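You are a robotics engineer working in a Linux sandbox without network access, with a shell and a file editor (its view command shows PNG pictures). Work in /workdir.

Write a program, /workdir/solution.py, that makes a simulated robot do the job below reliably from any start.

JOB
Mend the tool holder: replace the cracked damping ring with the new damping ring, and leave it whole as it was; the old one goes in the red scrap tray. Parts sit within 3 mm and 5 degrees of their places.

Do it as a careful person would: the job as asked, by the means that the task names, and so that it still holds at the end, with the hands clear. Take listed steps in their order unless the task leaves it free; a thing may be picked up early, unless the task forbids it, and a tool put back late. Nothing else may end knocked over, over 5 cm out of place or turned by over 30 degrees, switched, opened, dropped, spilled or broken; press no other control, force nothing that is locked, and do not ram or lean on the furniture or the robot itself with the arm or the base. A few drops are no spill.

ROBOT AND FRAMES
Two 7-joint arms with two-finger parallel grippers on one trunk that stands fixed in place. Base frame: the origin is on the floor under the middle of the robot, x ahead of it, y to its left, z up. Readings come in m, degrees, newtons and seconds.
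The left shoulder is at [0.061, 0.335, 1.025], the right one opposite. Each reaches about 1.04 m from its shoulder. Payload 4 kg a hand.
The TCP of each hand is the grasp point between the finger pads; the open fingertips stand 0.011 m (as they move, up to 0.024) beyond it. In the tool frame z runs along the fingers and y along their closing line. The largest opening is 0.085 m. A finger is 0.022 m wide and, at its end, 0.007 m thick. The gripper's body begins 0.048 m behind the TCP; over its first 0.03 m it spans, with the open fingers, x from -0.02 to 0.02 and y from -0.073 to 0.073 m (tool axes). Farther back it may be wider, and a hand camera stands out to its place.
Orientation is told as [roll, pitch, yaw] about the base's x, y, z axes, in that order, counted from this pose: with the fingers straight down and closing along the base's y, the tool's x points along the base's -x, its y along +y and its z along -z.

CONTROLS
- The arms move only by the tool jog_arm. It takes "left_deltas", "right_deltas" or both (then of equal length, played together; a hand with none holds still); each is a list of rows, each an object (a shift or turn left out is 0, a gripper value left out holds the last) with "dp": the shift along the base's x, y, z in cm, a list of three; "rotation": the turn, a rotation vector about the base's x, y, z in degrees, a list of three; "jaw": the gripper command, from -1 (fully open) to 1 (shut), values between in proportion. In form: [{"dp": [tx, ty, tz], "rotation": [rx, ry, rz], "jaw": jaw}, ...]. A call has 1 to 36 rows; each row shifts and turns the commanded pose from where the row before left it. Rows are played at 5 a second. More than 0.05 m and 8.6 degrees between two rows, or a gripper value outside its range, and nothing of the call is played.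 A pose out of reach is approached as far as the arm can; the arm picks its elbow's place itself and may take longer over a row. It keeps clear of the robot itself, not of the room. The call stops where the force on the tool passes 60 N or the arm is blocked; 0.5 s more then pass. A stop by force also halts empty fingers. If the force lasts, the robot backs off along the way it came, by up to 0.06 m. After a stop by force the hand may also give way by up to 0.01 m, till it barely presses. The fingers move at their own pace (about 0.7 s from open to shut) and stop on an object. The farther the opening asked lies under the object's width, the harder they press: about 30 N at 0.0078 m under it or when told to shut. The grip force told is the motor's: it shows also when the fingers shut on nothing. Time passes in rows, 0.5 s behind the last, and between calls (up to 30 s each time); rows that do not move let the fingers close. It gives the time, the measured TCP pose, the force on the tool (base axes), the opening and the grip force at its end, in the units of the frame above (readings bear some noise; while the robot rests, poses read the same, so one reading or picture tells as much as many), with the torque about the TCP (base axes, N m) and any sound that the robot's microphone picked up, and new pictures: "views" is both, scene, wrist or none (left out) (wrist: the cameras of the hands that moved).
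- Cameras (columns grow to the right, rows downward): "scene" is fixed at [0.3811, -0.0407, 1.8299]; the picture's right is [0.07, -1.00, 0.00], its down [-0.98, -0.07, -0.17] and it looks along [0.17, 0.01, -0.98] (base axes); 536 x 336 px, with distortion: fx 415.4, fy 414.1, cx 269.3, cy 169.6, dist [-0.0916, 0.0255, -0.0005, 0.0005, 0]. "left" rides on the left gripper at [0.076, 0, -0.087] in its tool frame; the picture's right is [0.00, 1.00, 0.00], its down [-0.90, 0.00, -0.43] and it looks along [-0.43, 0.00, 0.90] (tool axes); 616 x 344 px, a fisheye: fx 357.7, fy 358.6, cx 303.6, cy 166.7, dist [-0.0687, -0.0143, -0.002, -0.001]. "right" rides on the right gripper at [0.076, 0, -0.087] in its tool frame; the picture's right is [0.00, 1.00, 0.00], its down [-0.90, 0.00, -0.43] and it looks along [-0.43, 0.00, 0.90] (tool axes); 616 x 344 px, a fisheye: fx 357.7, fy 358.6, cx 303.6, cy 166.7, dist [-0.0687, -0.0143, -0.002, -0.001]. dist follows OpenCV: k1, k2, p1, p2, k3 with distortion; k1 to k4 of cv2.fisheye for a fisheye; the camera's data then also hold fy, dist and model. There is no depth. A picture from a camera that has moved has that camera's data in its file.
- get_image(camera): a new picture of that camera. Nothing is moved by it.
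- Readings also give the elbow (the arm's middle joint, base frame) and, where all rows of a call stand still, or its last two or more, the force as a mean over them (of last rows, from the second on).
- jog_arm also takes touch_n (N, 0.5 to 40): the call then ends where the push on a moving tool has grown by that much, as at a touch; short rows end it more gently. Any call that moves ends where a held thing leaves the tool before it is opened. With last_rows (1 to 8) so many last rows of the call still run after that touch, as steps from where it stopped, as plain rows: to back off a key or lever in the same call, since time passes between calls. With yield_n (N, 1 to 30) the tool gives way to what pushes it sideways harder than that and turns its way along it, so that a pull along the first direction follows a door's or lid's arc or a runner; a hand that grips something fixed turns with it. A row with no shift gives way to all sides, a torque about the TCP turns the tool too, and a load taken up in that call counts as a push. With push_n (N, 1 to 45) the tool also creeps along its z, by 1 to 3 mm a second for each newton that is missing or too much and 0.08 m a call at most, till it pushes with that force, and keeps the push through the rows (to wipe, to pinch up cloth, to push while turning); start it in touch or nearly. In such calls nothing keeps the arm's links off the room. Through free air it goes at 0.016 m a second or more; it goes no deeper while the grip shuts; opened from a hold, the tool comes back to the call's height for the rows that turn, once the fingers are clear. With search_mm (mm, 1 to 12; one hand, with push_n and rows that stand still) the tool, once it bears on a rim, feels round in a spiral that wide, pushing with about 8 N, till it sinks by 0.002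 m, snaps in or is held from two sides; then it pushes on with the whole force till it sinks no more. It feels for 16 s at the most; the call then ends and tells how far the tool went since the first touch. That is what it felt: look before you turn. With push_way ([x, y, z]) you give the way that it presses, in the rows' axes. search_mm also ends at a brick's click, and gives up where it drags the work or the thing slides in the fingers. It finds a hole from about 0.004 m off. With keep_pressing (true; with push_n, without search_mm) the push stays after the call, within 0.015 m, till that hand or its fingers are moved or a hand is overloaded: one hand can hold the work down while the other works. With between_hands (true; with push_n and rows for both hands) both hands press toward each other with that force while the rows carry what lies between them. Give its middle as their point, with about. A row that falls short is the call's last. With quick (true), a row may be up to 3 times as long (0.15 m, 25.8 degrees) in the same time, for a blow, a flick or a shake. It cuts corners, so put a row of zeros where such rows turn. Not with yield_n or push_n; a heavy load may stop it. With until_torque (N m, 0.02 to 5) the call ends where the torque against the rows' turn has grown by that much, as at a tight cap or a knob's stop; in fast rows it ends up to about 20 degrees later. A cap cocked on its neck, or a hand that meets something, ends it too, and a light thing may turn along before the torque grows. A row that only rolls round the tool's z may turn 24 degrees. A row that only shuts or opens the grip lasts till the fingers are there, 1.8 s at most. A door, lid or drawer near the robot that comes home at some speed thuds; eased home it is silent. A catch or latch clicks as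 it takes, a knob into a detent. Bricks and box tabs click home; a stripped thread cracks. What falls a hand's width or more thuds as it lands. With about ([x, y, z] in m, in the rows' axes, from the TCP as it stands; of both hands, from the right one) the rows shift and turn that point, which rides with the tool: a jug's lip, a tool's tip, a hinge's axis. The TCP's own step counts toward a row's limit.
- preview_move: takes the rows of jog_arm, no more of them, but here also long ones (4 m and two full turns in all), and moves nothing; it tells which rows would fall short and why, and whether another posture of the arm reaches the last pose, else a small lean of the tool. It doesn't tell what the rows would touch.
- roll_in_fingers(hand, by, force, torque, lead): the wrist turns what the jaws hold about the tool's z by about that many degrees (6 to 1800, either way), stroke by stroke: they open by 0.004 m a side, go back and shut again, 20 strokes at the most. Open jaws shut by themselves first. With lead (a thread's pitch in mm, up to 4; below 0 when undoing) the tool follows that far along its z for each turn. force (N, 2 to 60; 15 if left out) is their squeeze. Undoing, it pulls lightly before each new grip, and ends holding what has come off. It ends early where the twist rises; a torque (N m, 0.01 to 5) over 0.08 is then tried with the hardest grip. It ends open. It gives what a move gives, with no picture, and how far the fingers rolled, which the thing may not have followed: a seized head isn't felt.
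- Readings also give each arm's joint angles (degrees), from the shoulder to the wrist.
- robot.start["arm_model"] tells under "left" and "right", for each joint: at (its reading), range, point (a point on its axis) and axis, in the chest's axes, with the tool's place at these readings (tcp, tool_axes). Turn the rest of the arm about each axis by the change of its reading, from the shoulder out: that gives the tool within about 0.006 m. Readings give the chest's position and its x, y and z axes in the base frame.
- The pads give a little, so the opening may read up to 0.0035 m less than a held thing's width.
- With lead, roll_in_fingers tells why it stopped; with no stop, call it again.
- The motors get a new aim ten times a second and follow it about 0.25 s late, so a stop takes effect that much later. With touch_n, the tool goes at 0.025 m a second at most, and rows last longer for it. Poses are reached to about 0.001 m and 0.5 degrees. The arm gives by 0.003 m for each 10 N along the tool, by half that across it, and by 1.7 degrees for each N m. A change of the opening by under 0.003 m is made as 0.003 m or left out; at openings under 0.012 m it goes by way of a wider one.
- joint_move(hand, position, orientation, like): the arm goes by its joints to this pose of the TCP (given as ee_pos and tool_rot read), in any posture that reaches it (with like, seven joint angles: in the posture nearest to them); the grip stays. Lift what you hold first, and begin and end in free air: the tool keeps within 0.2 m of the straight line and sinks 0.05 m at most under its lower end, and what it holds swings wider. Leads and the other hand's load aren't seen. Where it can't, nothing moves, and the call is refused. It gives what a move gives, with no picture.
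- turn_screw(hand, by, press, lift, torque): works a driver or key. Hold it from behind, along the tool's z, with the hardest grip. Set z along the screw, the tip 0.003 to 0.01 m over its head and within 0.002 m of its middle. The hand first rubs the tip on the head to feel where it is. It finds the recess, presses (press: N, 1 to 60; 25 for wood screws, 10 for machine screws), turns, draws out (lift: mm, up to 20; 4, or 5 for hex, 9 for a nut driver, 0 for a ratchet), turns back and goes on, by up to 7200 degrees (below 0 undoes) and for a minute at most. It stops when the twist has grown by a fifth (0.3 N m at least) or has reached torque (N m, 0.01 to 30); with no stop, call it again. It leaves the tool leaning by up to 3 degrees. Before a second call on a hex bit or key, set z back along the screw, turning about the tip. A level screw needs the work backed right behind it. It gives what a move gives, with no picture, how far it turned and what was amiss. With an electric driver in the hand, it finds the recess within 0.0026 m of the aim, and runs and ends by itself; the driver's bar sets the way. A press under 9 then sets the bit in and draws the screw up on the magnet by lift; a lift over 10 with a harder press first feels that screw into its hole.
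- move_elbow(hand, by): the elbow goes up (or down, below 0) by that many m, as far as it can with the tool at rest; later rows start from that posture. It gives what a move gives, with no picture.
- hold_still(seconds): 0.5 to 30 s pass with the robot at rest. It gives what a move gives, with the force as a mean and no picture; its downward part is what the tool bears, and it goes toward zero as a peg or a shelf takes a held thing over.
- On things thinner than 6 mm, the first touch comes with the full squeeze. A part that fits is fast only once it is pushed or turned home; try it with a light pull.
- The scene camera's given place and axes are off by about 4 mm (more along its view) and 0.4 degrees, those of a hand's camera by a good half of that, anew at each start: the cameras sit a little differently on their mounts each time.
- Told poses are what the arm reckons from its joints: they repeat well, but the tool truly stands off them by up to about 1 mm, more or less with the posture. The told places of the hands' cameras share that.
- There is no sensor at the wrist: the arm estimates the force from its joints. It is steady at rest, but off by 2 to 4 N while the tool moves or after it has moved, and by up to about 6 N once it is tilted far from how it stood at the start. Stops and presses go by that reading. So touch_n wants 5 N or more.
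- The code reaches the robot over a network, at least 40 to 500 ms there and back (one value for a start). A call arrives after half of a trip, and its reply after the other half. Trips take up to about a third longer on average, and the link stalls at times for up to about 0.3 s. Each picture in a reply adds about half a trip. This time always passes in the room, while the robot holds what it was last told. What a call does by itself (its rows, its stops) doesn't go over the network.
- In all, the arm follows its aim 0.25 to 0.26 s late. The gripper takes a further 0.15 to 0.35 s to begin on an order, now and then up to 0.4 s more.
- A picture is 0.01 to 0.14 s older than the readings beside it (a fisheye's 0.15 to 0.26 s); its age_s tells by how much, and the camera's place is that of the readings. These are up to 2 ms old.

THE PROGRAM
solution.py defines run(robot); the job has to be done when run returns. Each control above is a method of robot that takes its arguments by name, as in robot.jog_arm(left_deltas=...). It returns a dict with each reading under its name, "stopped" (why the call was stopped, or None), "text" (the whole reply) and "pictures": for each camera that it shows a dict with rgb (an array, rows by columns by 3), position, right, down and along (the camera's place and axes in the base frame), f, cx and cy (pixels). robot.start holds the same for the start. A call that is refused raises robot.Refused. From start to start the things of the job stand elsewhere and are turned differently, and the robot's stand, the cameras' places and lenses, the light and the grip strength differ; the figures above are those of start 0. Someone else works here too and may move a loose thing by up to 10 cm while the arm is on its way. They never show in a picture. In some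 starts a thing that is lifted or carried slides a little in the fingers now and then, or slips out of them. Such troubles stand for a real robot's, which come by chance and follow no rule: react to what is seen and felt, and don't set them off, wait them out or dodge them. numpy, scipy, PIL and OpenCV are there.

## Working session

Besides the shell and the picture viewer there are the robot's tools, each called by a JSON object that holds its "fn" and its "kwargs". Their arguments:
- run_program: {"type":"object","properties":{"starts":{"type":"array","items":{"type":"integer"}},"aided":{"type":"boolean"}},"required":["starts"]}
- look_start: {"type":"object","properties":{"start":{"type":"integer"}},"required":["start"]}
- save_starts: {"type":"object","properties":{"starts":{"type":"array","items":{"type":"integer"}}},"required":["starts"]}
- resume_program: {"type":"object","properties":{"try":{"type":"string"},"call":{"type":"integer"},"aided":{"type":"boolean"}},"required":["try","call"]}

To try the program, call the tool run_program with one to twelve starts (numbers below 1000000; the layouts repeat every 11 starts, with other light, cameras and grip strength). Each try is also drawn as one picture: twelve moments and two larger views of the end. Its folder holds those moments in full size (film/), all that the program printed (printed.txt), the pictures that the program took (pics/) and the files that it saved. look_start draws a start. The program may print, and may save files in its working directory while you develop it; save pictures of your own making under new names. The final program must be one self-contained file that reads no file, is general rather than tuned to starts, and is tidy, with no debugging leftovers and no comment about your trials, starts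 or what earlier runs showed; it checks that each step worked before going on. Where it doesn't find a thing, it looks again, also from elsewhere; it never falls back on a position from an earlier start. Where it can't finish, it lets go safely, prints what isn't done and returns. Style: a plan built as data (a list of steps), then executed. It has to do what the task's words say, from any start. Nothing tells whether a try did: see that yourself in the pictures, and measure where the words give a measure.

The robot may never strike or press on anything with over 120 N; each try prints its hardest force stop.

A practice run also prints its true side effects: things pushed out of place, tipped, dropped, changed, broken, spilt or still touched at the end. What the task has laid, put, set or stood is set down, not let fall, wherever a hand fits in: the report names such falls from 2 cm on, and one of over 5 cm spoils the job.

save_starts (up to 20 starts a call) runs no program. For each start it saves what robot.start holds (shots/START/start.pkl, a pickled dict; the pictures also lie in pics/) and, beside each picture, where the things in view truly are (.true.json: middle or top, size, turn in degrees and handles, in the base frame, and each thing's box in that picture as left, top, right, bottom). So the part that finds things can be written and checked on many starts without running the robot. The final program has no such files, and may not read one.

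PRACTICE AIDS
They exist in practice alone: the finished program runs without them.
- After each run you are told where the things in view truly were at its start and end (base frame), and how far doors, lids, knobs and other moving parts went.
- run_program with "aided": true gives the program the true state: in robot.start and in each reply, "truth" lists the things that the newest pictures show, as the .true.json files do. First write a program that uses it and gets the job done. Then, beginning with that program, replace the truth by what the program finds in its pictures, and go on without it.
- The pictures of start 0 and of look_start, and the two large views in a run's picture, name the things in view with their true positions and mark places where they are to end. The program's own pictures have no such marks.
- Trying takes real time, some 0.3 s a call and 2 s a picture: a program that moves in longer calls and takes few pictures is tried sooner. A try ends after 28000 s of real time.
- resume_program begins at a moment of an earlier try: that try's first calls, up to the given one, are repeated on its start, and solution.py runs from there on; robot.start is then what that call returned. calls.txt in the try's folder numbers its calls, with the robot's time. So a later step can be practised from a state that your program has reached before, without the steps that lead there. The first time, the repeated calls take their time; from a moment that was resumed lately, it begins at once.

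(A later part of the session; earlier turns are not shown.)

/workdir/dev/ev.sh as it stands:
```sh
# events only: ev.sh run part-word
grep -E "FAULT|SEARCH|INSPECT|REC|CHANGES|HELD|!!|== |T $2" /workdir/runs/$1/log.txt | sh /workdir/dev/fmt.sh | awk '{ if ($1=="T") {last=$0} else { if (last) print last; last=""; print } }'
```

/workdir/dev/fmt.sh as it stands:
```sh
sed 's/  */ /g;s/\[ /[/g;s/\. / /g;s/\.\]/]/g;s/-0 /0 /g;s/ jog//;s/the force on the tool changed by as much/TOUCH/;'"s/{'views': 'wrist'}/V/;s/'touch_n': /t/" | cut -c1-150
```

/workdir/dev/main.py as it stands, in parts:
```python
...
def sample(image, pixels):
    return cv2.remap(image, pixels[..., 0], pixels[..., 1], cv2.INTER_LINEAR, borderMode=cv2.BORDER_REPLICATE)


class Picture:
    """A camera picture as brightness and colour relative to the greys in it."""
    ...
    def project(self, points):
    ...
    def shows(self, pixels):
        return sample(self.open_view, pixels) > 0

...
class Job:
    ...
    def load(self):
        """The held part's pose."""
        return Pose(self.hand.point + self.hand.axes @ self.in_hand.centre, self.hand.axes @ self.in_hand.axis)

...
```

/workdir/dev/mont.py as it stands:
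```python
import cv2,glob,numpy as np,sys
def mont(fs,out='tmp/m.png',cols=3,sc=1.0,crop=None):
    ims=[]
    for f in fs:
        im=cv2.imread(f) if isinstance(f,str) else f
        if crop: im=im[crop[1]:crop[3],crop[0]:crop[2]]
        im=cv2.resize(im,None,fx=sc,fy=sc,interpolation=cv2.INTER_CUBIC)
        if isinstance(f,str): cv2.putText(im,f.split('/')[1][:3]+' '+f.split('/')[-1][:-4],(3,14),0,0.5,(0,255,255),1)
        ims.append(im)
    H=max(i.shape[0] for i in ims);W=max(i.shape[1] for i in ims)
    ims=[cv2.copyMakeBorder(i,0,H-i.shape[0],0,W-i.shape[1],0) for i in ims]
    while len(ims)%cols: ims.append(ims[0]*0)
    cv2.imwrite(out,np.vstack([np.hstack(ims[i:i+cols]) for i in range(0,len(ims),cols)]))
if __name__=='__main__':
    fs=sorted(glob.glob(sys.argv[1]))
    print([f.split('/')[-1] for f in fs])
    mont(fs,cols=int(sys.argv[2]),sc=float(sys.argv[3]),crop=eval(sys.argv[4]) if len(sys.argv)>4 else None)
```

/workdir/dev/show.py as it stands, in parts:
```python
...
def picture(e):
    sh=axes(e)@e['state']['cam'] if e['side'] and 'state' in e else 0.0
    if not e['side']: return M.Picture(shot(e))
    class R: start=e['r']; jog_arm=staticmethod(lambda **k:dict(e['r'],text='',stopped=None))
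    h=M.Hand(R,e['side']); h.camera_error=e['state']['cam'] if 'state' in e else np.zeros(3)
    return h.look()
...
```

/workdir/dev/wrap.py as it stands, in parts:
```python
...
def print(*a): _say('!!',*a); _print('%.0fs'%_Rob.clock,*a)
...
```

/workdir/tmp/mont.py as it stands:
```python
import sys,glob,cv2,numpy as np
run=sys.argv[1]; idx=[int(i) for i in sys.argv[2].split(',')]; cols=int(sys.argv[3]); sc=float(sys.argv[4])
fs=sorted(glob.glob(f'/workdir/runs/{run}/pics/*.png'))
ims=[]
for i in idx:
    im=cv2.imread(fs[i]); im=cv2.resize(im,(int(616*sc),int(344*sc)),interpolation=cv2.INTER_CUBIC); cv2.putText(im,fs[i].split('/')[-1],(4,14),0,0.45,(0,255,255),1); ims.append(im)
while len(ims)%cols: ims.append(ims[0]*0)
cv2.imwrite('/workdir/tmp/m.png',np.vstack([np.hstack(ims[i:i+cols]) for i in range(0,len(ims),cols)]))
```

```bash
cd /workdir && sh dev/ev.sh 035_start25 "new" | awk '/fit new/{f=1} f' | head -40; echo; sh dev/ev.sh 035_start22 "locking" | awk '/park locking/{f=1} f' | head -70
```

```text
== fit new ring
 REC new ring [0.92] None
 SEARCH new ring 1 0.87@561,12,858/1 -0.00@655,-36,875/90 -0.00@672,26,875/90 -0.00@675,-9,875/90
 SEARCH new ring 2 0.65@561,12,857/1 -0.26@560,-4,875/90 -0.26@560,-4,875/90 -0.37@564,11,875/90
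 INSPECT new ring None
 CHANGES []
 REC new ring [1.54, 1.53] [560.9 11.5 857.1] tilt 0 dir 0 ERR [-1.1 -3.5 0.1] ttilt 0
== take new ring
 T new damping ring [0.52, 0.099, 0.857] yaw 28.0 tilt 0
 REC new ring [-2.1] None
!! the new ring has moved; trying again
 SEARCH new ring 1 1.37@519,97,857/1 0.21@527,83,875/90 0.21@525,82,875/90 0.20@527,83,875/90
 SEARCH new ring 2 0.52@519,97,856/2 -0.21@508,85,875/90 -0.21@508,86,875/90 -0.29@517,80,875/90
 INSPECT new ring None
 CHANGES [[571.3 15 ]
 SEARCH new ring 1 1.18@518,97,857/0 0.07@532,96,875/90 0.07@532,96,875/90 0.03@521,82,875/90
 SEARCH new ring 2 0.59@519,97,857/1 -0.24@507,87,875/90 -0.25@507,87,875/90 -0.28@520,81,875/90
 INSPECT new ring None
 SEARCH new ring 1 -0.00@432,78,875/90 -0.00@431,65,875/90 -0.00@438,51,875/90 -0.00@434,68,875/90
 SEARCH new ring 1 1.05@519,96,858/2 0.71@536,95,875/91 0.71@536,95,875/91 0.70@536,95,875/89
 SEARCH new ring 2 0.57@519,97,857/2 -0.22@508,86,875/90 -0.22@508,86,875/90 -0.31@517,80,875/90
 INSPECT new ring None
 SEARCH new ring 1 1.47@520,97,857/0 1.46@520,98,857/0 0.31@529,109,875/91 0.31@529,109,875/89
 SEARCH new ring 2 0.49@519,97,857/2 -0.19@507,87,875/90 -0.19@507,87,875/90 -0.30@519,81,875/90
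 INSPECT new ring None
 SEARCH new ring 1 -0.00@530,103,875/90 -0.00@522,109,875/90 -0.00@533,76,875/90 -0.00@546,85,875/90
 SEARCH new ring 1 -0.00@648,236,875/90 -0.00@655,227,875/90 -0.00@643,217,875/90 -0.00@652,250,875/90
 SEARCH new ring 1 -0.00@702,70,875/90 -0.00@620,137,911/0 -0.00@620,137,923/0 -0.00@620,137,935/0
 SEARCH new ring 1 -0.00@796,255,875/90 -0.00@782,212,875/90 -0.00@785,233,875/90 -0.00@784,234,875/90
 SEARCH new ring 1 -0.00@622,238,879/90 -0.00@620,225,879/90 -0.00@622,237,879/90 -0.00@616,223,879/90
 SEARCH new ring 1 0.12@525,95,857/0 0.11@539,107,875/90 0.08@541,106,875/90 0.05@551,116,875/90
 SEARCH new ring 1 1.36@519,97,855/1 0.14@510,86,875/90 0.14@510,86,875/90 0.07@512,81,875/90
 SEARCH new ring 2 0.33@519,97,859/3 -0.22@508,86,875/90 -0.22@508,86,875/90 -0.28@517,81,875/90
 INSPECT new ring None
 SEARCH new ring 1 -0.00@620,-67,875/90 -0.00@620,137,911/0 -0.00@620,137,923/0 -0.00@620,137,935/0
!! Stopped: the new ring is nowhere to be seen Not done: fit the new ring; fit the locking sleeve; fit the dust cap; press the dust cap home; see that

== park locking sleeve
 REC locking sleeve [2.25, 2.22] [619.3 -60 935.2] tilt 0 dir 0 ERR [-0.7 0 -0.8] ttilt 0
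== take locking sleeve
 T locking sleeve [0.621, -0.061, 1.006] yaw -90.0 tilt 0
 HELD locking sleeve [3.38, 3.38] [0.7 0 16.1] lean 0 [620.4 -60 1007.9] tilt 1 dir -24 ERR [-0.6 1 0.9] ttilt 0
 T locking sleeve [0.687, -0.251, 1.006] yaw -91.0 tilt 0
 HELD locking sleeve [3.23, 3.23] [0.5 0 16.2] lean 0 [687.1 -250.3 1007.1] tilt 1 dir -12 ERR [0.1 0.7 1.1] ttilt 0
 T locking sleeve [0.686, -0.249, 0.874] yaw -88.0 tilt 18
 REC locking sleeve [1.33] [685.3 -248.2 876.7] tilt 18 dir 51 ERR [-0.7 0.8 2.7] ttilt 18
 SEARCH locking sleeve 1 1.40@685,-248,876/19 1.38@685,-248,877/18 1.37@685,-248,877/18 1.20@685,-247,876/164
 SEARCH locking sleeve 2 1.97@685,-248,874/17 1.97@685,-248,874/17 1.97@685,-248,874/17 1.96@685,-248,874/17
 INSPECT locking sleeve [684.6 -248.2 873.6] tilt 17 dir 48 ERR [-1.4 0.8 -0.4] ttilt 18
== take locking sleeve
 REC locking sleeve [1.24] [686.7 -248.2 876.9] tilt 17 dir 67 ERR [0.7 0.8 2.9] ttilt 18
 T locking sleeve [0.686, -0.249, 1.014] yaw -88.0 tilt 18
 HELD locking sleeve [1.84, 1.79] [3.2 0 13.6] lean 17 [685.3 -248 1015.7] tilt 17 dir 52 ERR [-0.7 1 1.7] ttilt 18
 T locking sleeve [0.687, -0.251, 1.013] yaw -112.0 tilt 2
 HELD locking sleeve [1.69, 1.68] [3.6 0 13.3] lean 17 [687.1 -249.9 1015 ] tilt 0 dir 142 ERR [0.1 1.1 2 ] ttilt 2
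 T locking sleeve [0.687, -0.25, 0.874] yaw -107.0 tilt 18
 REC locking sleeve [1.16] [686.5 -248.5 875.8] tilt 17 dir 51 ERR [-0.5 1.5 1.8] ttilt 18
 SEARCH locking sleeve 1 1.25@686,-249,876/18 1.24@687,-248,876/17 1.20@687,-248,876/14 1.14@686,-248,876/163
 SEARCH locking sleeve 2 2.02@686,-249,874/16 2.01@686,-249,874/16 2.01@686,-249,874/16 2.01@686,-249,874/16
 INSPECT locking sleeve [686.1 -248.6 873.9] tilt 16 dir 51 ERR [-0.9 1.4 -0.1] ttilt 18
== take locking sleeve
 REC locking sleeve [1.39] [687.3 -247.8 876.9] tilt 15 dir 56 ERR [0.3 2.2 2.9] ttilt 18
 T locking sleeve [0.686, -0.249, 1.012] yaw -107.0 tilt 18
 HELD locking sleeve [1.73, 1.66] [3.9 0 14.7] lean 16 [686.3 -248.4 1014.4] tilt 16 dir 58 ERR [-0.7 0.6 1.4] ttilt 18
 T locking sleeve [0.688, -0.251, 1.014] yaw -132.0 tilt 2
 HELD locking sleeve [1.71, 1.63] [4.1 0 14.5] lean 17 [687.8 -250 1015 ] tilt 1 dir 87 ERR [-0.2 1 2 ] ttilt 2
 T locking sleeve [0.687, -0.251, 0.875] yaw -126.0 tilt 18
 REC locking sleeve [1.35] [687.5 -249.9 876.5] tilt 16 dir 55 ERR [0.5 1.1 1.5] ttilt 18
 SEARCH locking sleeve 1 1.35@687,-250,877/18 1.33@687,-250,877/18 1.27@687,-250,877/17 1.15@687,-250,878/160
 SEARCH locking sleeve 2 1.92@686,-250,874/17 1.92@686,-250,874/17 1.92@686,-250,874/17 1.91@686,-250,874/17
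 INSPECT locking sleeve [686.3 -250.2 874 ] tilt 17 dir 50 ERR [-0.7 0.8 -1 ] ttilt 18
== take locking sleeve
 REC locking sleeve [1.23] [688.4 -249.9 877.5] tilt 17 dir 65 ERR [1.4 1.1 2.5] ttilt 18
 T locking sleeve [0.687, -0.251, 1.014] yaw -126.0 tilt 18
 HELD locking sleeve [1.71, 1.66] [5 0 14.1] lean 16 [687.3 -249.7 1015.9] tilt 17 dir 55 ERR [0.3 1.3 1.9] ttilt 18
 T locking sleeve [0.687, -0.252, 1.014] yaw -150.0 tilt 3
 HELD locking sleeve [1.61, 1.6] [5.1 0 13.7] lean 16 [687.1 -250.3 1016.2] tilt 1 dir -45 ERR [0.1 0.7 2.2] ttilt 3
 T locking sleeve [0.684, -0.25, 0.875] yaw -137.0 tilt 19
 REC locking sleeve [1.2] [683.6 -248.9 875.5] tilt 17 dir 50 ERR [-0.4 1.1 0.5] ttilt 19
 SEARCH locking sleeve 1 1.21@684,-249,876/18 1.20@684,-249,876/18 1.20@684,-249,877/18 1.05@684,-248,877/163
 SEARCH locking sleeve 2 1.88@683,-249,874/17 1.88@683,-249,874/17 1.88@683,-249,874/17 1.88@683,-249,874/17
 INSPECT locking sleeve [683.4 -249.1 874 ] tilt 17 dir 49 ERR [-0.6 0.9 -1 ] ttilt 19
== take locking sleeve
 REC locking sleeve [1.21] [685.4 -249.3 877.2] tilt 18 dir 67 ERR [1.4 0.7 2.2] ttilt 19
 T locking sleeve [0.684, -0.25, 1.013] yaw -138.0 tilt 19
 HELD locking sleeve [1.72, 1.66] [3.3 0 14.5] lean 18 [683.4 -249.4 1015.2] tilt 18 dir 52 ERR [-0.6 0.6 1.2] ttilt 19
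 T locking sleeve [0.688, -0.251, 1.014] yaw -161.0 tilt 2
 HELD locking sleeve [1.61, 1.61] [3.7 0 13.8] lean 18 [687.5 -249.8 1015.7] tilt 1 dir 77 ERR [-0.5 1.2 1.7] ttilt 2
 T locking sleeve [0.688, -0.249, 0.874] yaw -160.0 tilt 17
 REC locking sleeve [1.19] [688 -247.7 877.3] tilt 16 dir 52 ERR [0 1.3 3.3] ttilt 17
 SEARCH locking sleeve 1 1.28@688,-248,876/17 1.18@687,-249,876/19 1.14@688,-248,876/17 1.10@687,-248,877/164
 SEARCH locking sleeve 2 1.86@686,-249,874/17 1.85@686,-249,874/17 1.85@686,-249,874/17 1.84@686,-249,874/17
 INSPECT locking sleeve [686.4 -248.7 873.6] tilt 17 dir 50 ERR [-1.6 0.3 -0.4] ttilt 17
== take locking sleeve
 REC locking sleeve [1.42] [688.2 -247.7 876.4] tilt 15 dir 57 ERR [0.2 1.3 2.4] ttilt 17
 T locking sleeve [0.688, -0.249, 1.014] yaw -160.0 tilt 18
 HELD locking sleeve [1.65, 1.64] [5.2 0 13 ] lean 17 [688 -248.2 1016.1] tilt 16 dir 55 ERR [0 0.8 1.1] ttilt 18
 T locking sleeve [0.688, -0.251, 1.013] yaw 178.0 tilt 3
 HELD locking sleeve [1.64, 1.61] [5.7 0 12.5] lean 16 [687.6 -249.4 1014.6] tilt 1 dir 122 ERR [-0.4 0.6 1.6] ttilt 3
 T locking sleeve [0.687, -0.249, 0.874] yaw -178.0 tilt 18
 REC locking sleeve [1.4] [686.8 -247.9 875.9] tilt 17 dir 50 ERR [-0.2 1.1 1.9] ttilt 18
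 SEARCH locking sleeve 1 1.35@687,-248,875/16 1.33@687,-248,875/16 1.16@687,-248,877/163 1.15@686,-248,876/162
 SEARCH locking sleeve 2 2.01@686,-249,874/18 1.98@686,-249,874/17 1.98@686,-249,874/17 1.93@686,-249,874/17
 INSPECT locking sleeve [685.8 -248.6 874 ] tilt 18 dir 48 ERR [-1.2 0.4 0 ] ttilt 18
== take locking sleeve
 REC locking sleeve [1.31] [687.8 -247.9 876.6] tilt 15 dir 63 ERR [0.8 1.1 2.6] ttilt 18
 T locking sleeve [0.687, -0.248, 1.014] yaw -179.0 tilt 18
```

```bash
cd /workdir && python3 tmp/mont.py 035_start25 3,5,8,30,31,32,37,38 2 1.0; ls runs/035_start25/pics/*.png | wc -l; grep -E "SURVEY|MEASURE" runs/035_start25/log.txt runs/035_start22/log.txt
```

```text
54
runs/035_start25/log.txt:    SURVEY 0.850456986782016 [627.5 140. ] left ['new ring']
runs/035_start25/log.txt:    MEASURE [1.25, 2.18, 2.15, 0.8, 0.71, 1.54, 0.58, 1.51, 2.23, 2.23, 2.05, 2.05, 1.94, 1.94] 0.8506 [619.8 137.5] [-4.3 -0.   4.4]
runs/035_start22/log.txt:    SURVEY 0.8674277180437995 [612.5 -63.7] right ['new ring']
runs/035_start22/log.txt:    MEASURE [1.63, 2.91, 1.6, 2.86, 1.38, 0.81, 1.61, 2.91, 2.54, 2.54, 2.53, 2.52, 2.23, 2.23] 0.8510 [619.3 -60. ] [-0.7  0.4  3.4]
```

View /workdir/tmp/m.png

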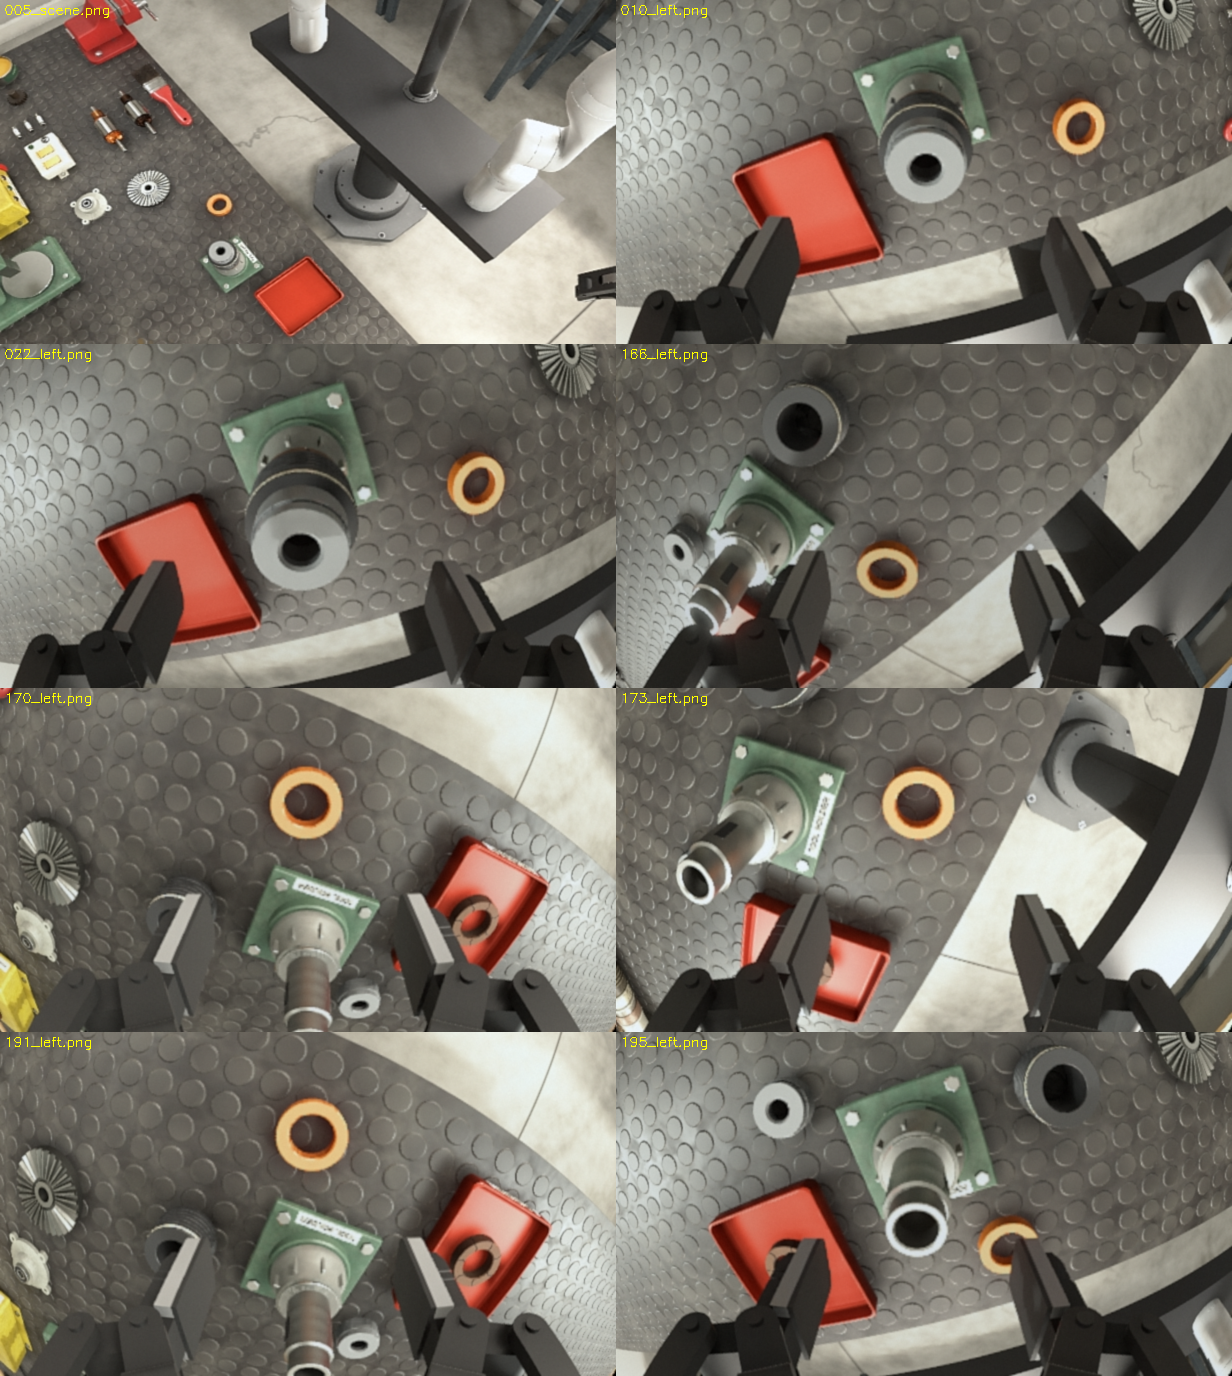

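```bash
cd /workdir && ls shots | tr '\n' ' '; echo; ls shots/$(ls shots | head -1) shots/$(ls shots | head -1)/pics; ls dev; cat shots/$(ls shots | head -1)/pics/*scene*.true.json | head -c 900
```

```text
0 1 10 2 3 4 5 6 7 8 9 
shots/0:
pics
start.pkl

shots/0/pics:
000_left.json
000_left.png
000_left.true.json
000_right.json
000_right.png
000_right.true.json
000_scene.json
000_scene.png
000_scene.true.json
aided1.py
aided2.py
aided3.py
base.py
base2.py
calcap.py
calmat.py
cam.py
data.py
ed.py
emap.py
ev.sh
evalrec.py
f1.py
f2.py
fmt.sh
geo.py
lg.sh
main.py
main_c4.py
main_fallback032.py
mk.sh
mont.py
res.sh
show.py
st2.py
sum.sh
t1.py
t2.py
t3.py
tg.py
tsurvey.py
viewres.py
vis.py
wrap.py
x1.py
x2.py
x3.py
{"time_s": 0.0, "things": [{"name": "new damping ring", "centre": [0.699, -0.165, 0.857], "size": [0.048, 0.048, 0.013], "yaw": 135.0, "tilt": 0, "foot_top_z": [0.85, 0.863], "box": [323, 103, 343, 124]}, {"name": "locking sleeve", "centre": [0.62, -0.06, 0.936], "size": [0.052, 0.052, 0.035], "yaw": -90.0, "tilt": 0, "foot_top_z": [0.918, 0.953], "box": [277, 121, 301, 146]}, {"name": "dust cap", "centre": [0.62, -0.06, 0.964], "size": [0.042, 0.042, 0.02], "yaw": -90.0, "tilt": 0, "foot_top_z": [0.954, 0.974], "box": [280, 121, 300, 140]}, {"name": "cracked damping ring", "centre": [0.62, -0.06, 0.912], "size": [0.048, 0.048, 0.013], "yaw": -90.0, "tilt": 0, "foot_top_z": [0.905, 0.918]}, {"name": "scrap tray", "top": [0.56, 0.075, 0.854], "size": [0.104, 0.124], "yaw": -90.0}, {"name": "red scrap tray", "centre": [0.56, 0.075, 0.861], "size": [0.11, 0.13, 0.022], "yaw": -90.0, "tilt":
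```

{"fn": "save_starts", "kwargs": {"starts": [2000,2001,2002,2003,2004,2005,2006,2007,2008,2009,2010,2011,2012,2013,2014,2015,2016,2017,2018,2019]}}

```text
shots/2000: start.pkl, pics/000_scene.true.json, pics/000_right.true.json, pics/000_left.true.json
shots/2001: start.pkl, pics/000_scene.true.json, pics/000_right.true.json, pics/000_left.true.json
shots/2002: start.pkl, pics/000_scene.true.json, pics/000_right.true.json, pics/000_left.true.json
shots/2003: start.pkl, pics/000_scene.true.json, pics/000_right.true.json, pics/000_left.true.json
shots/2004: start.pkl, pics/000_scene.true.json, pics/000_right.true.json, pics/000_left.true.json
shots/2005: start.pkl, pics/000_scene.true.json, pics/000_right.true.json, pics/000_left.true.json
shots/2006: start.pkl, pics/000_scene.true.json, pics/000_right.true.json, pics/000_left.true.json
shots/2007: start.pkl, pics/000_scene.true.json, pics/000_right.true.json, pics/000_left.true.json
shots/2008: start.pkl, pics/000_scene.true.json, pics/000_right.true.json, pics/000_left.true.json
shots/2009: start.pkl, pics/000_scene.true.json, pics/000_right.true.json, pics/000_left.true.json
shots/2010: start.pkl, pics/000_scene.true.json, pics/000_right.true.json, pics/000_left.true.json
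shots/2011: start.pkl, pics/000_scene.true.json, pics/000_right.true.json, pics/000_left.true.json
shots/2012: start.pkl, pics/000_scene.true.json, pics/000_right.true.json, pics/000_left.true.json
shots/2013: start.pkl, pics/000_scene.true.json, pics/000_right.true.json, pics/000_left.true.json
shots/2014: start.pkl, pics/000_scene.true.json, pics/000_right.true.json, pics/000_left.true.json
shots/2015: start.pkl, pics/000_scene.true.json, pics/000_right.true.json, pics/000_left.true.json
shots/2016: start.pkl, pics/000_scene.true.json, pics/000_right.true.json, pics/000_left.true.json
shots/2017: start.pkl, pics/000_scene.true.json, pics/000_right.true.json, pics/000_left.true.json
shots/2018: start.pkl, pics/000_scene.true.json, pics/000_right.true.json, pics/000_left.true.json
shots/2019: start.pkl, pics/000_scene.true.json, pics/000_right.true.json, pics/000_left.true.json
```

{"fn": "save_starts", "kwargs": {"starts": [2020,2021,2022,2023,2024,2025,2026,2027,2028,2029,2030,2031,2032,2033,2034,2035,2036,2037,2038,2039]}}

```text
shots/2020: start.pkl, pics/000_scene.true.json, pics/000_right.true.json, pics/000_left.true.json
shots/2021: start.pkl, pics/000_scene.true.json, pics/000_right.true.json, pics/000_left.true.json
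shots/2022: start.pkl, pics/000_scene.true.json, pics/000_right.true.json, pics/000_left.true.json
shots/2023: start.pkl, pics/000_scene.true.json, pics/000_right.true.json, pics/000_left.true.json
shots/2024: start.pkl, pics/000_scene.true.json, pics/000_right.true.json, pics/000_left.true.json
shots/2025: start.pkl, pics/000_scene.true.json, pics/000_right.true.json, pics/000_left.true.json
shots/2026: start.pkl, pics/000_scene.true.json, pics/000_right.true.json, pics/000_left.true.json
shots/2027: start.pkl, pics/000_scene.true.json, pics/000_right.true.json, pics/000_left.true.json
shots/2028: start.pkl, pics/000_scene.true.json, pics/000_right.true.json, pics/000_left.true.json
shots/2029: start.pkl, pics/000_scene.true.json, pics/000_right.true.json, pics/000_left.true.json
shots/2030: start.pkl, pics/000_scene.true.json, pics/000_right.true.json, pics/000_left.true.json
shots/2031: start.pkl, pics/000_scene.true.json, pics/000_right.true.json, pics/000_left.true.json
shots/2032: start.pkl, pics/000_scene.true.json, pics/000_right.true.json, pics/000_left.true.json
shots/2033: start.pkl, pics/000_scene.true.json, pics/000_right.true.json, pics/000_left.true.json
shots/2034: start.pkl, pics/000_scene.true.json, pics/000_right.true.json, pics/000_left.true.json
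shots/2035: start.pkl, pics/000_scene.true.json, pics/000_right.true.json, pics/000_left.true.json
shots/2036: start.pkl, pics/000_scene.true.json, pics/000_right.true.json, pics/000_left.true.json
shots/2037: start.pkl, pics/000_scene.true.json, pics/000_right.true.json, pics/000_left.true.json
shots/2038: start.pkl, pics/000_scene.true.json, pics/000_right.true.json, pics/000_left.true.json
shots/2039: start.pkl, pics/000_scene.true.json, pics/000_right.true.json, pics/000_left.true.json
```

{"fn": "save_starts", "kwargs": {"starts": [2040,2041,2042,2043,2044,2045,2046,2047,2048,2049,2050,2051,2052,2053,2054,2055,2056,2057,2058,2059]}}

```text
shots/2040: start.pkl, pics/000_scene.true.json, pics/000_right.true.json, pics/000_left.true.json
shots/2041: start.pkl, pics/000_scene.true.json, pics/000_right.true.json, pics/000_left.true.json
shots/2042: start.pkl, pics/000_scene.true.json, pics/000_right.true.json, pics/000_left.true.json
shots/2043: start.pkl, pics/000_scene.true.json, pics/000_right.true.json, pics/000_left.true.json
shots/2044: start.pkl, pics/000_scene.true.json, pics/000_right.true.json, pics/000_left.true.json
shots/2045: start.pkl, pics/000_scene.true.json, pics/000_right.true.json, pics/000_left.true.json
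shots/2046: start.pkl, pics/000_scene.true.json, pics/000_right.true.json, pics/000_left.true.json
shots/2047: start.pkl, pics/000_scene.true.json, pics/000_right.true.json, pics/000_left.true.json
shots/2048: start.pkl, pics/000_scene.true.json, pics/000_right.true.json, pics/000_left.true.json
shots/2049: start.pkl, pics/000_scene.true.json, pics/000_right.true.json, pics/000_left.true.json
shots/2050: start.pkl, pics/000_scene.true.json, pics/000_right.true.json, pics/000_left.true.json
shots/2051: start.pkl, pics/000_scene.true.json, pics/000_right.true.json, pics/000_left.true.json
shots/2052: start.pkl, pics/000_scene.true.json, pics/000_right.true.json, pics/000_left.true.json
shots/2053: start.pkl, pics/000_scene.true.json, pics/000_right.true.json, pics/000_left.true.json
shots/2054: start.pkl, pics/000_scene.true.json, pics/000_right.true.json, pics/000_left.true.json
shots/2055: start.pkl, pics/000_scene.true.json, pics/000_right.true.json, pics/000_left.true.json
shots/2056: start.pkl, pics/000_scene.true.json, pics/000_right.true.json, pics/000_left.true.json
shots/2057: start.pkl, pics/000_scene.true.json, pics/000_right.true.json, pics/000_left.true.json
shots/2058: start.pkl, pics/000_scene.true.json, pics/000_right.true.json, pics/000_left.true.json
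shots/2059: start.pkl, pics/000_scene.true.json, pics/000_right.true.json, pics/000_left.true.json
```

{"fn": "save_starts", "kwargs": {"starts": [2060,2061,2062,2063,2064,2065,2066,2067,2068,2069,2070,2071,2072,2073,2074,2075,2076,2077,2078,2079]}}

```text
shots/2060: start.pkl, pics/000_scene.true.json, pics/000_right.true.json, pics/000_left.true.json
shots/2061: start.pkl, pics/000_scene.true.json, pics/000_right.true.json, pics/000_left.true.json
shots/2062: start.pkl, pics/000_scene.true.json, pics/000_right.true.json, pics/000_left.true.json
shots/2063: start.pkl, pics/000_scene.true.json, pics/000_right.true.json, pics/000_left.true.json
shots/2064: start.pkl, pics/000_scene.true.json, pics/000_right.true.json, pics/000_left.true.json
shots/2065: start.pkl, pics/000_scene.true.json, pics/000_right.true.json, pics/000_left.true.json
shots/2066: start.pkl, pics/000_scene.true.json, pics/000_right.true.json, pics/000_left.true.json
shots/2067: start.pkl, pics/000_scene.true.json, pics/000_right.true.json, pics/000_left.true.json
shots/2068: start.pkl, pics/000_scene.true.json, pics/000_right.true.json, pics/000_left.true.json
shots/2069: start.pkl, pics/000_scene.true.json, pics/000_right.true.json, pics/000_left.true.json
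shots/2070: start.pkl, pics/000_scene.true.json, pics/000_right.true.json, pics/000_left.true.json
shots/2071: start.pkl, pics/000_scene.true.json, pics/000_right.true.json, pics/000_left.true.json
shots/2072: start.pkl, pics/000_scene.true.json, pics/000_right.true.json, pics/000_left.true.json
shots/2073: start.pkl, pics/000_scene.true.json, pics/000_right.true.json, pics/000_left.true.json
shots/2074: start.pkl, pics/000_scene.true.json, pics/000_right.true.json, pics/000_left.true.json
shots/2075: start.pkl, pics/000_scene.true.json, pics/000_right.true.json, pics/000_left.true.json
shots/2076: start.pkl, pics/000_scene.true.json, pics/000_right.true.json, pics/000_left.true.json
shots/2077: start.pkl, pics/000_scene.true.json, pics/000_right.true.json, pics/000_left.true.json
shots/2078: start.pkl, pics/000_scene.true.json, pics/000_right.true.json, pics/000_left.true.json
shots/2079: start.pkl, pics/000_scene.true.json, pics/000_right.true.json, pics/000_left.true.json
```

```bash
cd /workdir && cat dev/evalrec.py dev/tsurvey.py
```

```text
import os; os.environ['OMP_NUM_THREADS']='1'; os.environ['OPENBLAS_NUM_THREADS']='1'
import sys,time; sys.path.insert(0,'/workdir/dev')
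from show import *
from multiprocessing import Pool
cv2.setNumThreads(1)
class R: start=pickle.load(open('/workdir/shots/0/start.pkl','rb'))
def job(e,L):
    j=M.Job(R); st=e['state']; j.bench=st['bench']; j.spindle=st['spindle']; j.tray=M.Patch(*st['tray'])
    p=M.Picture(shot(L[0])); j.note_new_ring(p); j.map_clutter(p); j.poses={PARTS[k]:M.Pose(*v) for k,v in st['poses'].items()}
    return j
def work(a):
    run,step,names=a; L=load(run); out=[]
    es=[e for e in L if e['tag']=='rec']
    for i,e in enumerate(es):
        for name in names:
            if e['part']!=name and (i+len(name))%step: continue
            if e['around'] is None: continue
            part=PARTS[name]; j=job(e,L); pic=picture(e); t=e['T'].get(name)
            m=j.matcher(part,pic); t0=time.time()
            s,p=m.search(*j.guesses(part,e['around'],0.1,45,(0,)))[0]
            c=np.array(t['centre']) if t else np.zeros(3); err=np.linalg.norm(p.centre-c)
            ts=m.refine(M.Pose(c,M.UP),0.002,1)[0] if t and t['tilt']<5 and e['part']==name else np.nan
            out.append(dict(run=run,n=e['n'],name=name,target=e['part']==name,s=s,err=err,tilt=M.tilt(p.axis),ttilt=t['tilt'] if t else -1,ts=ts,z=c[2],pose=tuple(p),clutter=bool(j.clutter[M.cell(p.centre)]),dt=time.time()-t0))
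    return out
def report(res):
    for name in PARTS:
        r=[x for x in res if x['name']==name]
        if not r: continue
        good=lambda x: x['err']<0.007 and (abs(x['tilt']-x['ttilt'])<15 or PARTS[name].tint and abs(180-x['tilt']-x['ttilt'])<15)
        print('==',name,len(r),'time %.1f'%np.mean([x['dt'] for x in r]))
        for lab,f in (('mat',lambda x:x['z']<0.9),('spindle',lambda x:x['z']>=0.9)):
            v=np.sort([x['s'] for x in r if x['target'] and good(x) and f(x)]); print(' true',lab,len(v),np.round(v[:5],2),np.round(np.median(v),2) if len(v) else '')
        for x in [x for x in r if x['target'] and not good(x)][:12]: print('  MISS',x['run'],x['n'],'s %.2f true %.2f err %.0f tilt %.0f/%d z %.3f'%(x['s'],x['ts'],x['err']*1000,x['tilt'],x['ttilt'],x['z']))
        for x in sorted([x for x in r if not x['target'] and not good(x)],key=lambda x:-x['s'])[:6]: print('  false',x['run'],x['n'],'s %.2f err %.0f tilt %.0f/%d z %.3f'%(x['s'],x['err']*1000,x['tilt'],x['ttilt'],x['pose'][0][2]),'clutter'*x['clutter'])
if __name__=='__main__':
    runs=[os.path.basename(d) for g in sys.argv[1].split(',') for d in sorted(glob.glob('/workdir/runs/'+g+'*'))]
    names=[n for n in PARTS if n[0] in sys.argv[3]]
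    with Pool(2) as p: res=sum(p.map(work,[(r,int(sys.argv[2]),names) for r in runs],1),[])
    pickle.dump(res,open('/workdir/tmp/res.pkl','wb')); report(res)
import sys,pickle,glob,json; sys.path.insert(0,'dev')
from main import *; from mont import mont
np.set_printoptions(precision=1,suppress=True,linewidth=200)
class R: pass
ims=[]
for s in range(11):
    r=R(); r.start=pickle.load(open(f'shots/{s}/start.pkl','rb')); j=Job(r); p=Picture(r.start['pictures']['scene'])
    T={t['name']:t for t in json.load(open(glob.glob(f'shots/{s}/pics/*scene.true.json')[0]))['things']}
    ok=j.read_bench(p)
    if not ok: print(s,'fail',j.bench,[(q.sides*1000) for q in p.patches(RED,0.868)[:2]],[(q.centre*100,q.sides*1000) for q in p.patches(GREEN,0.858,0.02)[:4]]); continue
    j.note_new_ring(p); j.map_clutter(p)
    print(s,round(j.bench,3),(j.spindle-T['dust cap']['centre'][:2])*1000,(j.tray.centre-T['red scrap tray']['centre'][:2])*1000,j.tray.sides*1000,np.degrees(j.tray.angle).round(),(j.poses[NEW_RING].centre[:2]-T['new damping ring']['centre'][:2])*1000 if NEW_RING in j.poses else None)
    im=p.flat(r.start['pictures']['scene']['rgb'][:,:,::-1].copy(),j.bench); h=j.heights(None)>j.bench+0.001
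    im[h]=im[h]*0.6+np.array([100,0,0]); i,k=cell(j.spindle); ims.append(cv2.getRectSubPix(im,(300,240),(float(k),float(i)+20)))
mont(ims,cols=4,sc=1.2)
```

```bash
cd /workdir && cat dev/show.py | head -30; cat > dev/tcol.py <<'EOF'
import sys,pickle,glob,json,os; sys.path.insert(0,'/workdir/dev')
import numpy as np, cv2
import main as M
np.set_printoptions(precision=2,suppress=True,linewidth=200)
ang=np.linspace(0,2*np.pi,32,endpoint=False); circ=np.c_[np.cos(ang),np.sin(ang),0*ang]
def colour(p,pts):
    px=p.project(pts[None]); ok=p.shows(px)[0]
    if ok.mean()<0.9: return None
    c=M.sample(cv2.GaussianBlur(p.layers,(0,0),0.8),px)[0]
    m=np.median(c,0); return np.degrees(np.arctan2(m[2],m[1])),np.hypot(m[1],m[2]),m[0]
rows=[]
for d in sorted(glob.glob('/workdir/shots/*')):
    st=pickle.load(open(d+'/start.pkl','rb'))
    for cam,shot in st['pictures'].items():
        T={t['name']:t for t in json.load(open(f'{d}/pics/000_{cam}.true.json'))['things']}
        p=M.Picture(shot)
        for name,r,h in (('new damping ring',0.0198,0.0065),('red scrap tray',0.03,-0.007),('dust cap',0.014,0.01)):
            if name in T and 'box' in T[name]:
                c=colour(p,np.array(T[name]['centre'])+r*circ+h*M.UP)
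                if c: rows.append((name,cam,os.path.basename(d),*c))
        if 'dust cap' in T:
            t=T['dust cap']; a=np.radians(t['yaw'])+np.array([0.5,1.07])[None]+np.arange(4)[:,None]*np.pi/2; a=a.ravel()
            c=colour(p,np.array([*t['centre'][:2],0.858])+0.046*np.c_[np.cos(a),np.sin(a),0*a])
            if c: rows.append(('plate',cam,os.path.basename(d),*c))
pickle.dump(rows,open('/workdir/tmp/col.pkl','wb'))
for name in ('new damping ring','red scrap tray','dust cap','plate'):
    for cams in (('scene',),('left','right')):
        v=np.array([r[3:] for r in rows if r[0]==name and r[1] in cams])
        if len(v): print(name,cams,len(v),'\n   hue',np.percentile(v[:,0],[0,2,10,50,90,98,100]),'\n   str',np.percentile(v[:,1],[0,2,10,50,90,98,100]))
EOF
python3 dev/tcol.py
```

```text
import sys,pickle,glob,numpy as np,cv2
sys.path.insert(0,'/workdir/dev')
import main as M
from mont import mont
PARTS={p.name:p for p in (M.CAP,M.SLEEVE,M.OLD_RING,M.NEW_RING)}
def load(run):
    return pickle.load(open(glob.glob('/workdir/runs/%s*/log2.pkl'%run)[0],'rb'))
def shot(e): return e['r']['pictures'][e['side'] or 'scene']
def axes(e): return M.tool_axes(*e['r'][e['side']+'_tool_rot'][::-1])
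def picture(e):
    sh=axes(e)@e['state']['cam'] if e['side'] and 'state' in e else 0.0
    if not e['side']: return M.Picture(shot(e))
    class R: start=e['r']; jog_arm=staticmethod(lambda **k:dict(e['r'],text='',stopped=None))
    h=M.Hand(R,e['side']); h.camera_error=e['state']['cam'] if 'state' in e else np.zeros(3)
    return h.look()
def draw(im,pic,part,pose,sc,col=(0,255,0),off=(0,0)):
    for kind,pts,_,ln in M.outline(part,pic.eye,pose.centre[None],pose.axis[None],64):
        if kind=='face': continue
        px=pic.project(pts)[0]
        for p,l in zip(px,np.broadcast_to(ln,pts.shape[:2])[0]):
            if l>0: cv2.circle(im,(int((p[0]+.5-off[0])*sc),int((p[1]+.5-off[1])*sc)),1,col,-1)
def crop(e,pic,c,r=80,sc=3,gain=1.0):
    p=pic.project(np.array(c)[None])[0].astype(int); rgb=shot(e)['rgb'][...,::-1]
    big=cv2.copyMakeBorder(rgb,400,400,400,400,0); p=np.clip(p,-200,[800,540])
    im=cv2.resize(big[p[1]-r+400:p[1]+r+400,p[0]-r+400:p[0]+r+400],None,fx=sc,fy=sc,interpolation=cv2.INTER_CUBIC)
    im=np.clip(255*(im/255.)**(1/gain),0,255).astype(np.uint8)
    return im,(p[0]-r,p[1]-r)
def tpose(t):
    return M.Pose(np.array(t['centre']),M.UP)
if __name__=='__main__':
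new damping ring ('scene',) 91 
   hue [40.45 42.64 45.55 50.79 54.25 58.04 58.71] 
   str [0.31 0.35 0.43 0.59 0.71 0.78 0.79]
new damping ring ('left', 'right') 163 
   hue [-142.94  -84.66   45.45   54.9    58.53   66.32  161.04] 
   str [0.01 0.03 0.36 0.68 0.84 0.91 0.98]
red scrap tray ('scene',) 86 
   hue [14.11 14.32 14.97 15.72 16.37 16.63 16.88] 
   str [0.98 0.98 1.02 1.05 1.07 1.08 1.08]
red scrap tray ('left', 'right') 172 
   hue [ 9.53 11.16 12.34 14.55 15.98 16.43 16.82] 
   str [0.19 0.73 0.93 1.05 1.1  1.13 1.13]
dust cap ('scene',) 91 
   hue [-164.82 -158.1  -142.9  -129.28 -113.84  -98.01  179.68] 
   str [0.02 0.02 0.03 0.04 0.05 0.05 0.07]
dust cap ('left', 'right') 130 
   hue [-166.78 -146.57 -135.21 -123.04 -105.06   35.23  106.22] 
   str [0.   0.   0.02 0.05 0.06 0.06 0.06]
plate ('scene',) 91 
   hue [120.45 136.75 143.28 148.59 153.03 159.38 165.18] 
   str [0.05 0.06 0.07 0.12 0.18 0.19 0.19]
plate ('left', 'right') 182 
   hue [-177.8  -173.35 -143.34  149.64  168.26  175.47  179.52] 
   str [0.01 0.01 0.02 0.1  0.15 0.18 0.2 ]
```

```bash
cd /workdir && cat dev/mont.py; cat > tmp/t.py <<'EOF'
import sys,pickle,glob,json,os; sys.path.insert(0,'/workdir/dev')
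import numpy as np, cv2
import main as M
from mont import mont
rows=pickle.load(open('tmp/col.pkl','rb'))
def crop(s,cam,name,r):
    st=pickle.load(open(f'shots/{s}/start.pkl','rb')); shot=st['pictures'][cam]
    T={t['name']:t for t in json.load(open(f'shots/{s}/pics/000_{cam}.true.json'))['things']}
    p=M.Picture(shot); c=p.project(np.array(T[name]['centre'])[None]-[0,0,0.07*(name=='dust cap')])[0]
    return cv2.resize(cv2.getRectSubPix(shot['rgb'][...,::-1].copy(),(2*r,2*r),tuple(map(float,c))),(150,150),interpolation=cv2.INTER_CUBIC)
ims=[]
def add(sel,name,r):
    for x in sel:
        im=crop(x[2],x[1],name,r); cv2.putText(im,'%s %s'%(x[2],x[1][0]),(2,12),0,0.4,(0,255,255),1); cv2.putText(im,'h%.0f s%.2f'%x[3:5],(2,144),0,0.4,(0,255,255),1); ims.append(im)
R=[x for x in rows if x[0]=='new damping ring']
add(sorted([x for x in R if x[1]=='scene'],key=lambda x:x[4])[:8],'new damping ring',25)
W=sorted([x for x in R if x[1]!='scene' and x[4]>0.15],key=lambda x:x[4])
add(W[:8],'new damping ring',40); add(sorted(W,key=lambda x:-x[3])[:8],'new damping ring',40)
P=sorted([x for x in rows if x[0]=='plate' and x[1]=='scene'],key=lambda x:x[4])
add(P[:16],'dust cap',40)
cv2.imwrite('tmp/m.png',np.vstack([np.hstack(ims[i:i+8]) for i in range(0,len(ims),8)]))
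EOF
python3 tmp/t.py
```

```text
import cv2,glob,numpy as np,sys
def mont(fs,out='tmp/m.png',cols=3,sc=1.0,crop=None):
    ims=[]
    for f in fs:
        im=cv2.imread(f) if isinstance(f,str) else f
        if crop: im=im[crop[1]:crop[3],crop[0]:crop[2]]
        im=cv2.resize(im,None,fx=sc,fy=sc,interpolation=cv2.INTER_CUBIC)
        if isinstance(f,str): cv2.putText(im,f.split('/')[1][:3]+' '+f.split('/')[-1][:-4],(3,14),0,0.5,(0,255,255),1)
        ims.append(im)
    H=max(i.shape[0] for i in ims);W=max(i.shape[1] for i in ims)
    ims=[cv2.copyMakeBorder(i,0,H-i.shape[0],0,W-i.shape[1],0) for i in ims]
    while len(ims)%cols: ims.append(ims[0]*0)
    cv2.imwrite(out,np.vstack([np.hstack(ims[i:i+cols]) for i in range(0,len(ims),cols)]))
if __name__=='__main__':
    fs=sorted(glob.glob(sys.argv[1]))
    print([f.split('/')[-1] for f in fs])
    mont(fs,cols=int(sys.argv[2]),sc=float(sys.argv[3]),crop=eval(sys.argv[4]) if len(sys.argv)>4 else None)
```

View /workdir/tmp/m.png

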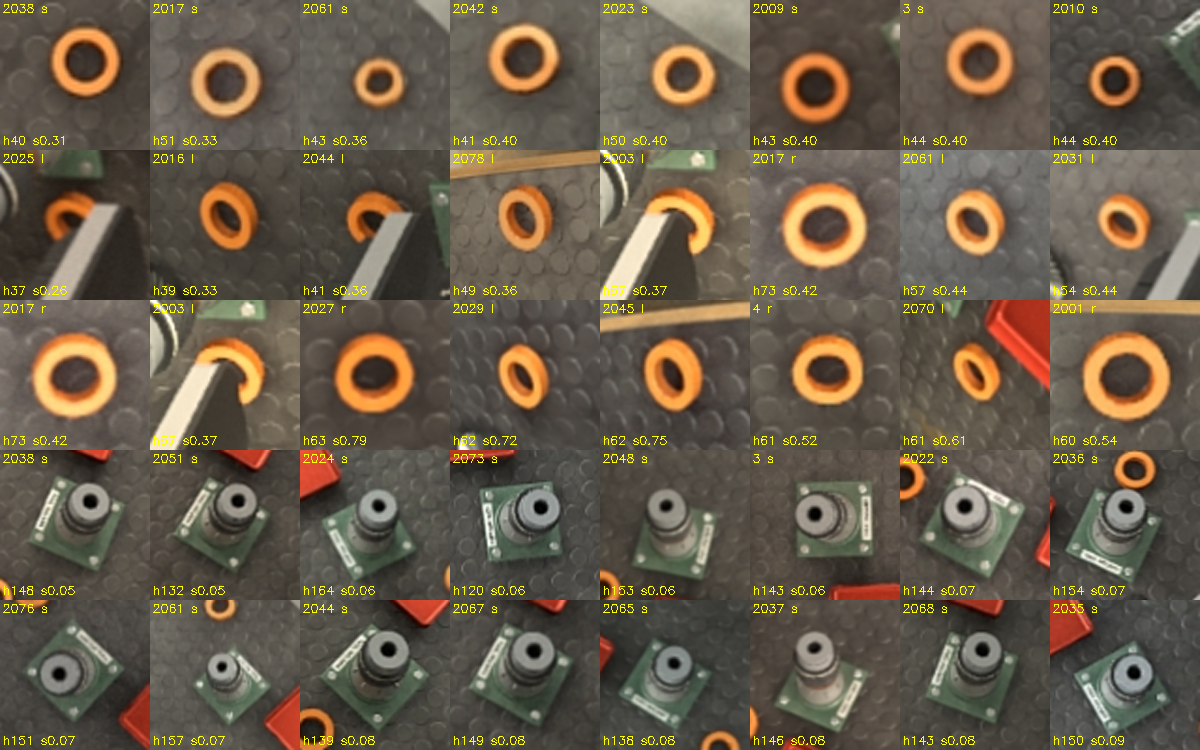

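```bash
cd /workdir && cat > dev/tcol2.py <<'EOF'
import sys; sys.path.insert(0,'/workdir/dev')
from show import *
import os
np.set_printoptions(precision=2,suppress=True,linewidth=200)
ang=np.linspace(0,2*np.pi,32,endpoint=False); circ=np.c_[np.cos(ang),np.sin(ang),0*ang]
rows=[]; seen={}
for d in sorted(glob.glob('/workdir/runs/*/log2.pkl'),reverse=True):
    run=d.split('/')[3]; s=run.split('start')[1]
    if seen.get(s,0)>=1 or run.startswith('033') or run[:3] in ('029','030','031'): continue
    L=pickle.load(open(d,'rb')); 
    if len(L)<30: continue
    seen[s]=1; out={}
    for e in L:
        if e['tag'] not in ('rec','inspect') or e.get('part') not in ('new ring','cracked ring') or not e['side']: continue
        t=e['T'].get(e['part'])
        if not t or t['tilt']>5 or 0.88<t['centre'][2]: continue
        p=picture(e); px=p.project((np.array(t['centre'])+0.0198*circ+0.0065*M.UP)[None])
        if p.shows(px).mean()<0.95: continue
        m=np.median(M.sample(cv2.GaussianBlur(p.layers,(0,0),0.8),px)[0],0)
        out.setdefault(e['part'],[]).append((np.degrees(np.arctan2(m[2],m[1])),np.hypot(m[1],m[2]),m[0]))
    print(run.ljust(12),*['%s hue %.0f-%.0f str %.2f-%.2f bri %.2f..%.2f |'%(k[:3],*np.c_[np.min(v,0),np.max(v,0)].ravel()) for k,v in sorted(out.items())])
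EOF
python3 dev/tcol2.py
```

```text
035_start25  cra hue 35-35 str 0.27-0.27 bri 0.05..0.05 | new hue 56-67 str 0.24-0.50 bri 0.24..0.65 |
035_start24  cra hue 35-36 str 0.29-0.30 bri 0.32..0.33 | new hue 58-59 str 0.65-0.68 bri 0.68..0.70 |
035_start22  cra hue 32-33 str 0.27-0.27 bri 0.20..0.22 | new hue 55-57 str 0.66-0.71 bri 0.65..0.68 |
035_start21  cra hue 33-33 str 0.27-0.27 bri 0.09..0.10 | new hue 59-60 str 0.45-0.47 bri 0.49..0.58 |
035_start20  cra hue 35-35 str 0.26-0.27 bri 0.06..0.08 | new hue 54-54 str 0.65-0.74 bri 0.33..0.38 |
035_start19  cra hue 35-35 str 0.27-0.28 bri 0.17..0.19 | new hue 55-61 str 0.60-0.68 bri 0.50..0.55 |
035_start18  cra hue 32-32 str 0.26-0.26 bri 0.07..0.08 | new hue 54-55 str 0.60-0.63 bri 0.48..0.53 |
034_start23  cra hue 34-34 str 0.27-0.28 bri 0.18..0.20 | new hue 55-56 str 0.78-0.88 bri 0.56..0.63 |
028_start6  
028_start4   cra hue 36-37 str 0.27-0.27 bri 0.13..0.15 | new hue 63-67 str 0.53-0.59 bri 0.45..0.47 |
028_start3   cra hue 35-35 str 0.25-0.26 bri 0.07..0.08 | new hue 59-63 str 0.42-0.43 bri 0.48..0.53 |
028_start2   new hue 55-55 str 0.52-0.55 bri 0.49..0.49 |
028_start1   cra hue 34-34 str 0.27-0.27 bri 0.15..0.16 | new hue 55-55 str 0.80-0.81 bri 0.49..0.49 |
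026_start17  cra hue 34-34 str 0.26-0.27 bri 0.02..0.09 | new hue 55-61 str 0.68-0.80 bri 0.38..0.39 |
026_start16  new hue 54-57 str 0.77-0.81 bri 0.58..0.62 |
026_start15  cra hue 33-34 str 0.26-0.26 bri 0.13..0.14 | new hue 54-56 str 0.68-0.70 bri 0.44..0.47 |
026_start14  cra hue 34-34 str 0.26-0.27 bri 0.06..0.08 | new hue 54-56 str 0.53-0.53 bri 0.54..0.58 |
026_start13  cra hue 35-36 str 0.27-0.28 bri 0.19..0.23 | new hue 57-57 str 0.60-0.65 bri 0.52..0.55 |
025_start9   cra hue 34-34 str 0.26-0.26 bri 0.12..0.14 | new hue 55-55 str 0.72-0.78 bri 0.52..0.53 |
025_start8   cra hue 34-34 str 0.27-0.27 bri 0.14..0.15 | new hue 56-66 str 0.64-0.74 bri 0.42..0.48 |
024_start10  cra hue 35-36 str 0.26-0.27 bri 0.06..0.08 | new hue 55-56 str 0.55-0.59 bri 0.46..0.55 |
021_start7   cra hue 35-36 str 0.25-0.25 bri 0.10..0.12 | new hue 65-65 str 0.26-0.27 bri 0.51..0.58 |
021_start5   cra hue 35-35 str 0.27-0.28 bri 0.14..0.15 | new hue 56-57 str 0.65-0.69 bri 0.50..0.54 |
021_start0   cra hue 33-34 str 0.27-0.28 bri 0.18..0.20 | new hue 56-57 str 0.74-0.81 bri 0.56..0.57 |
```

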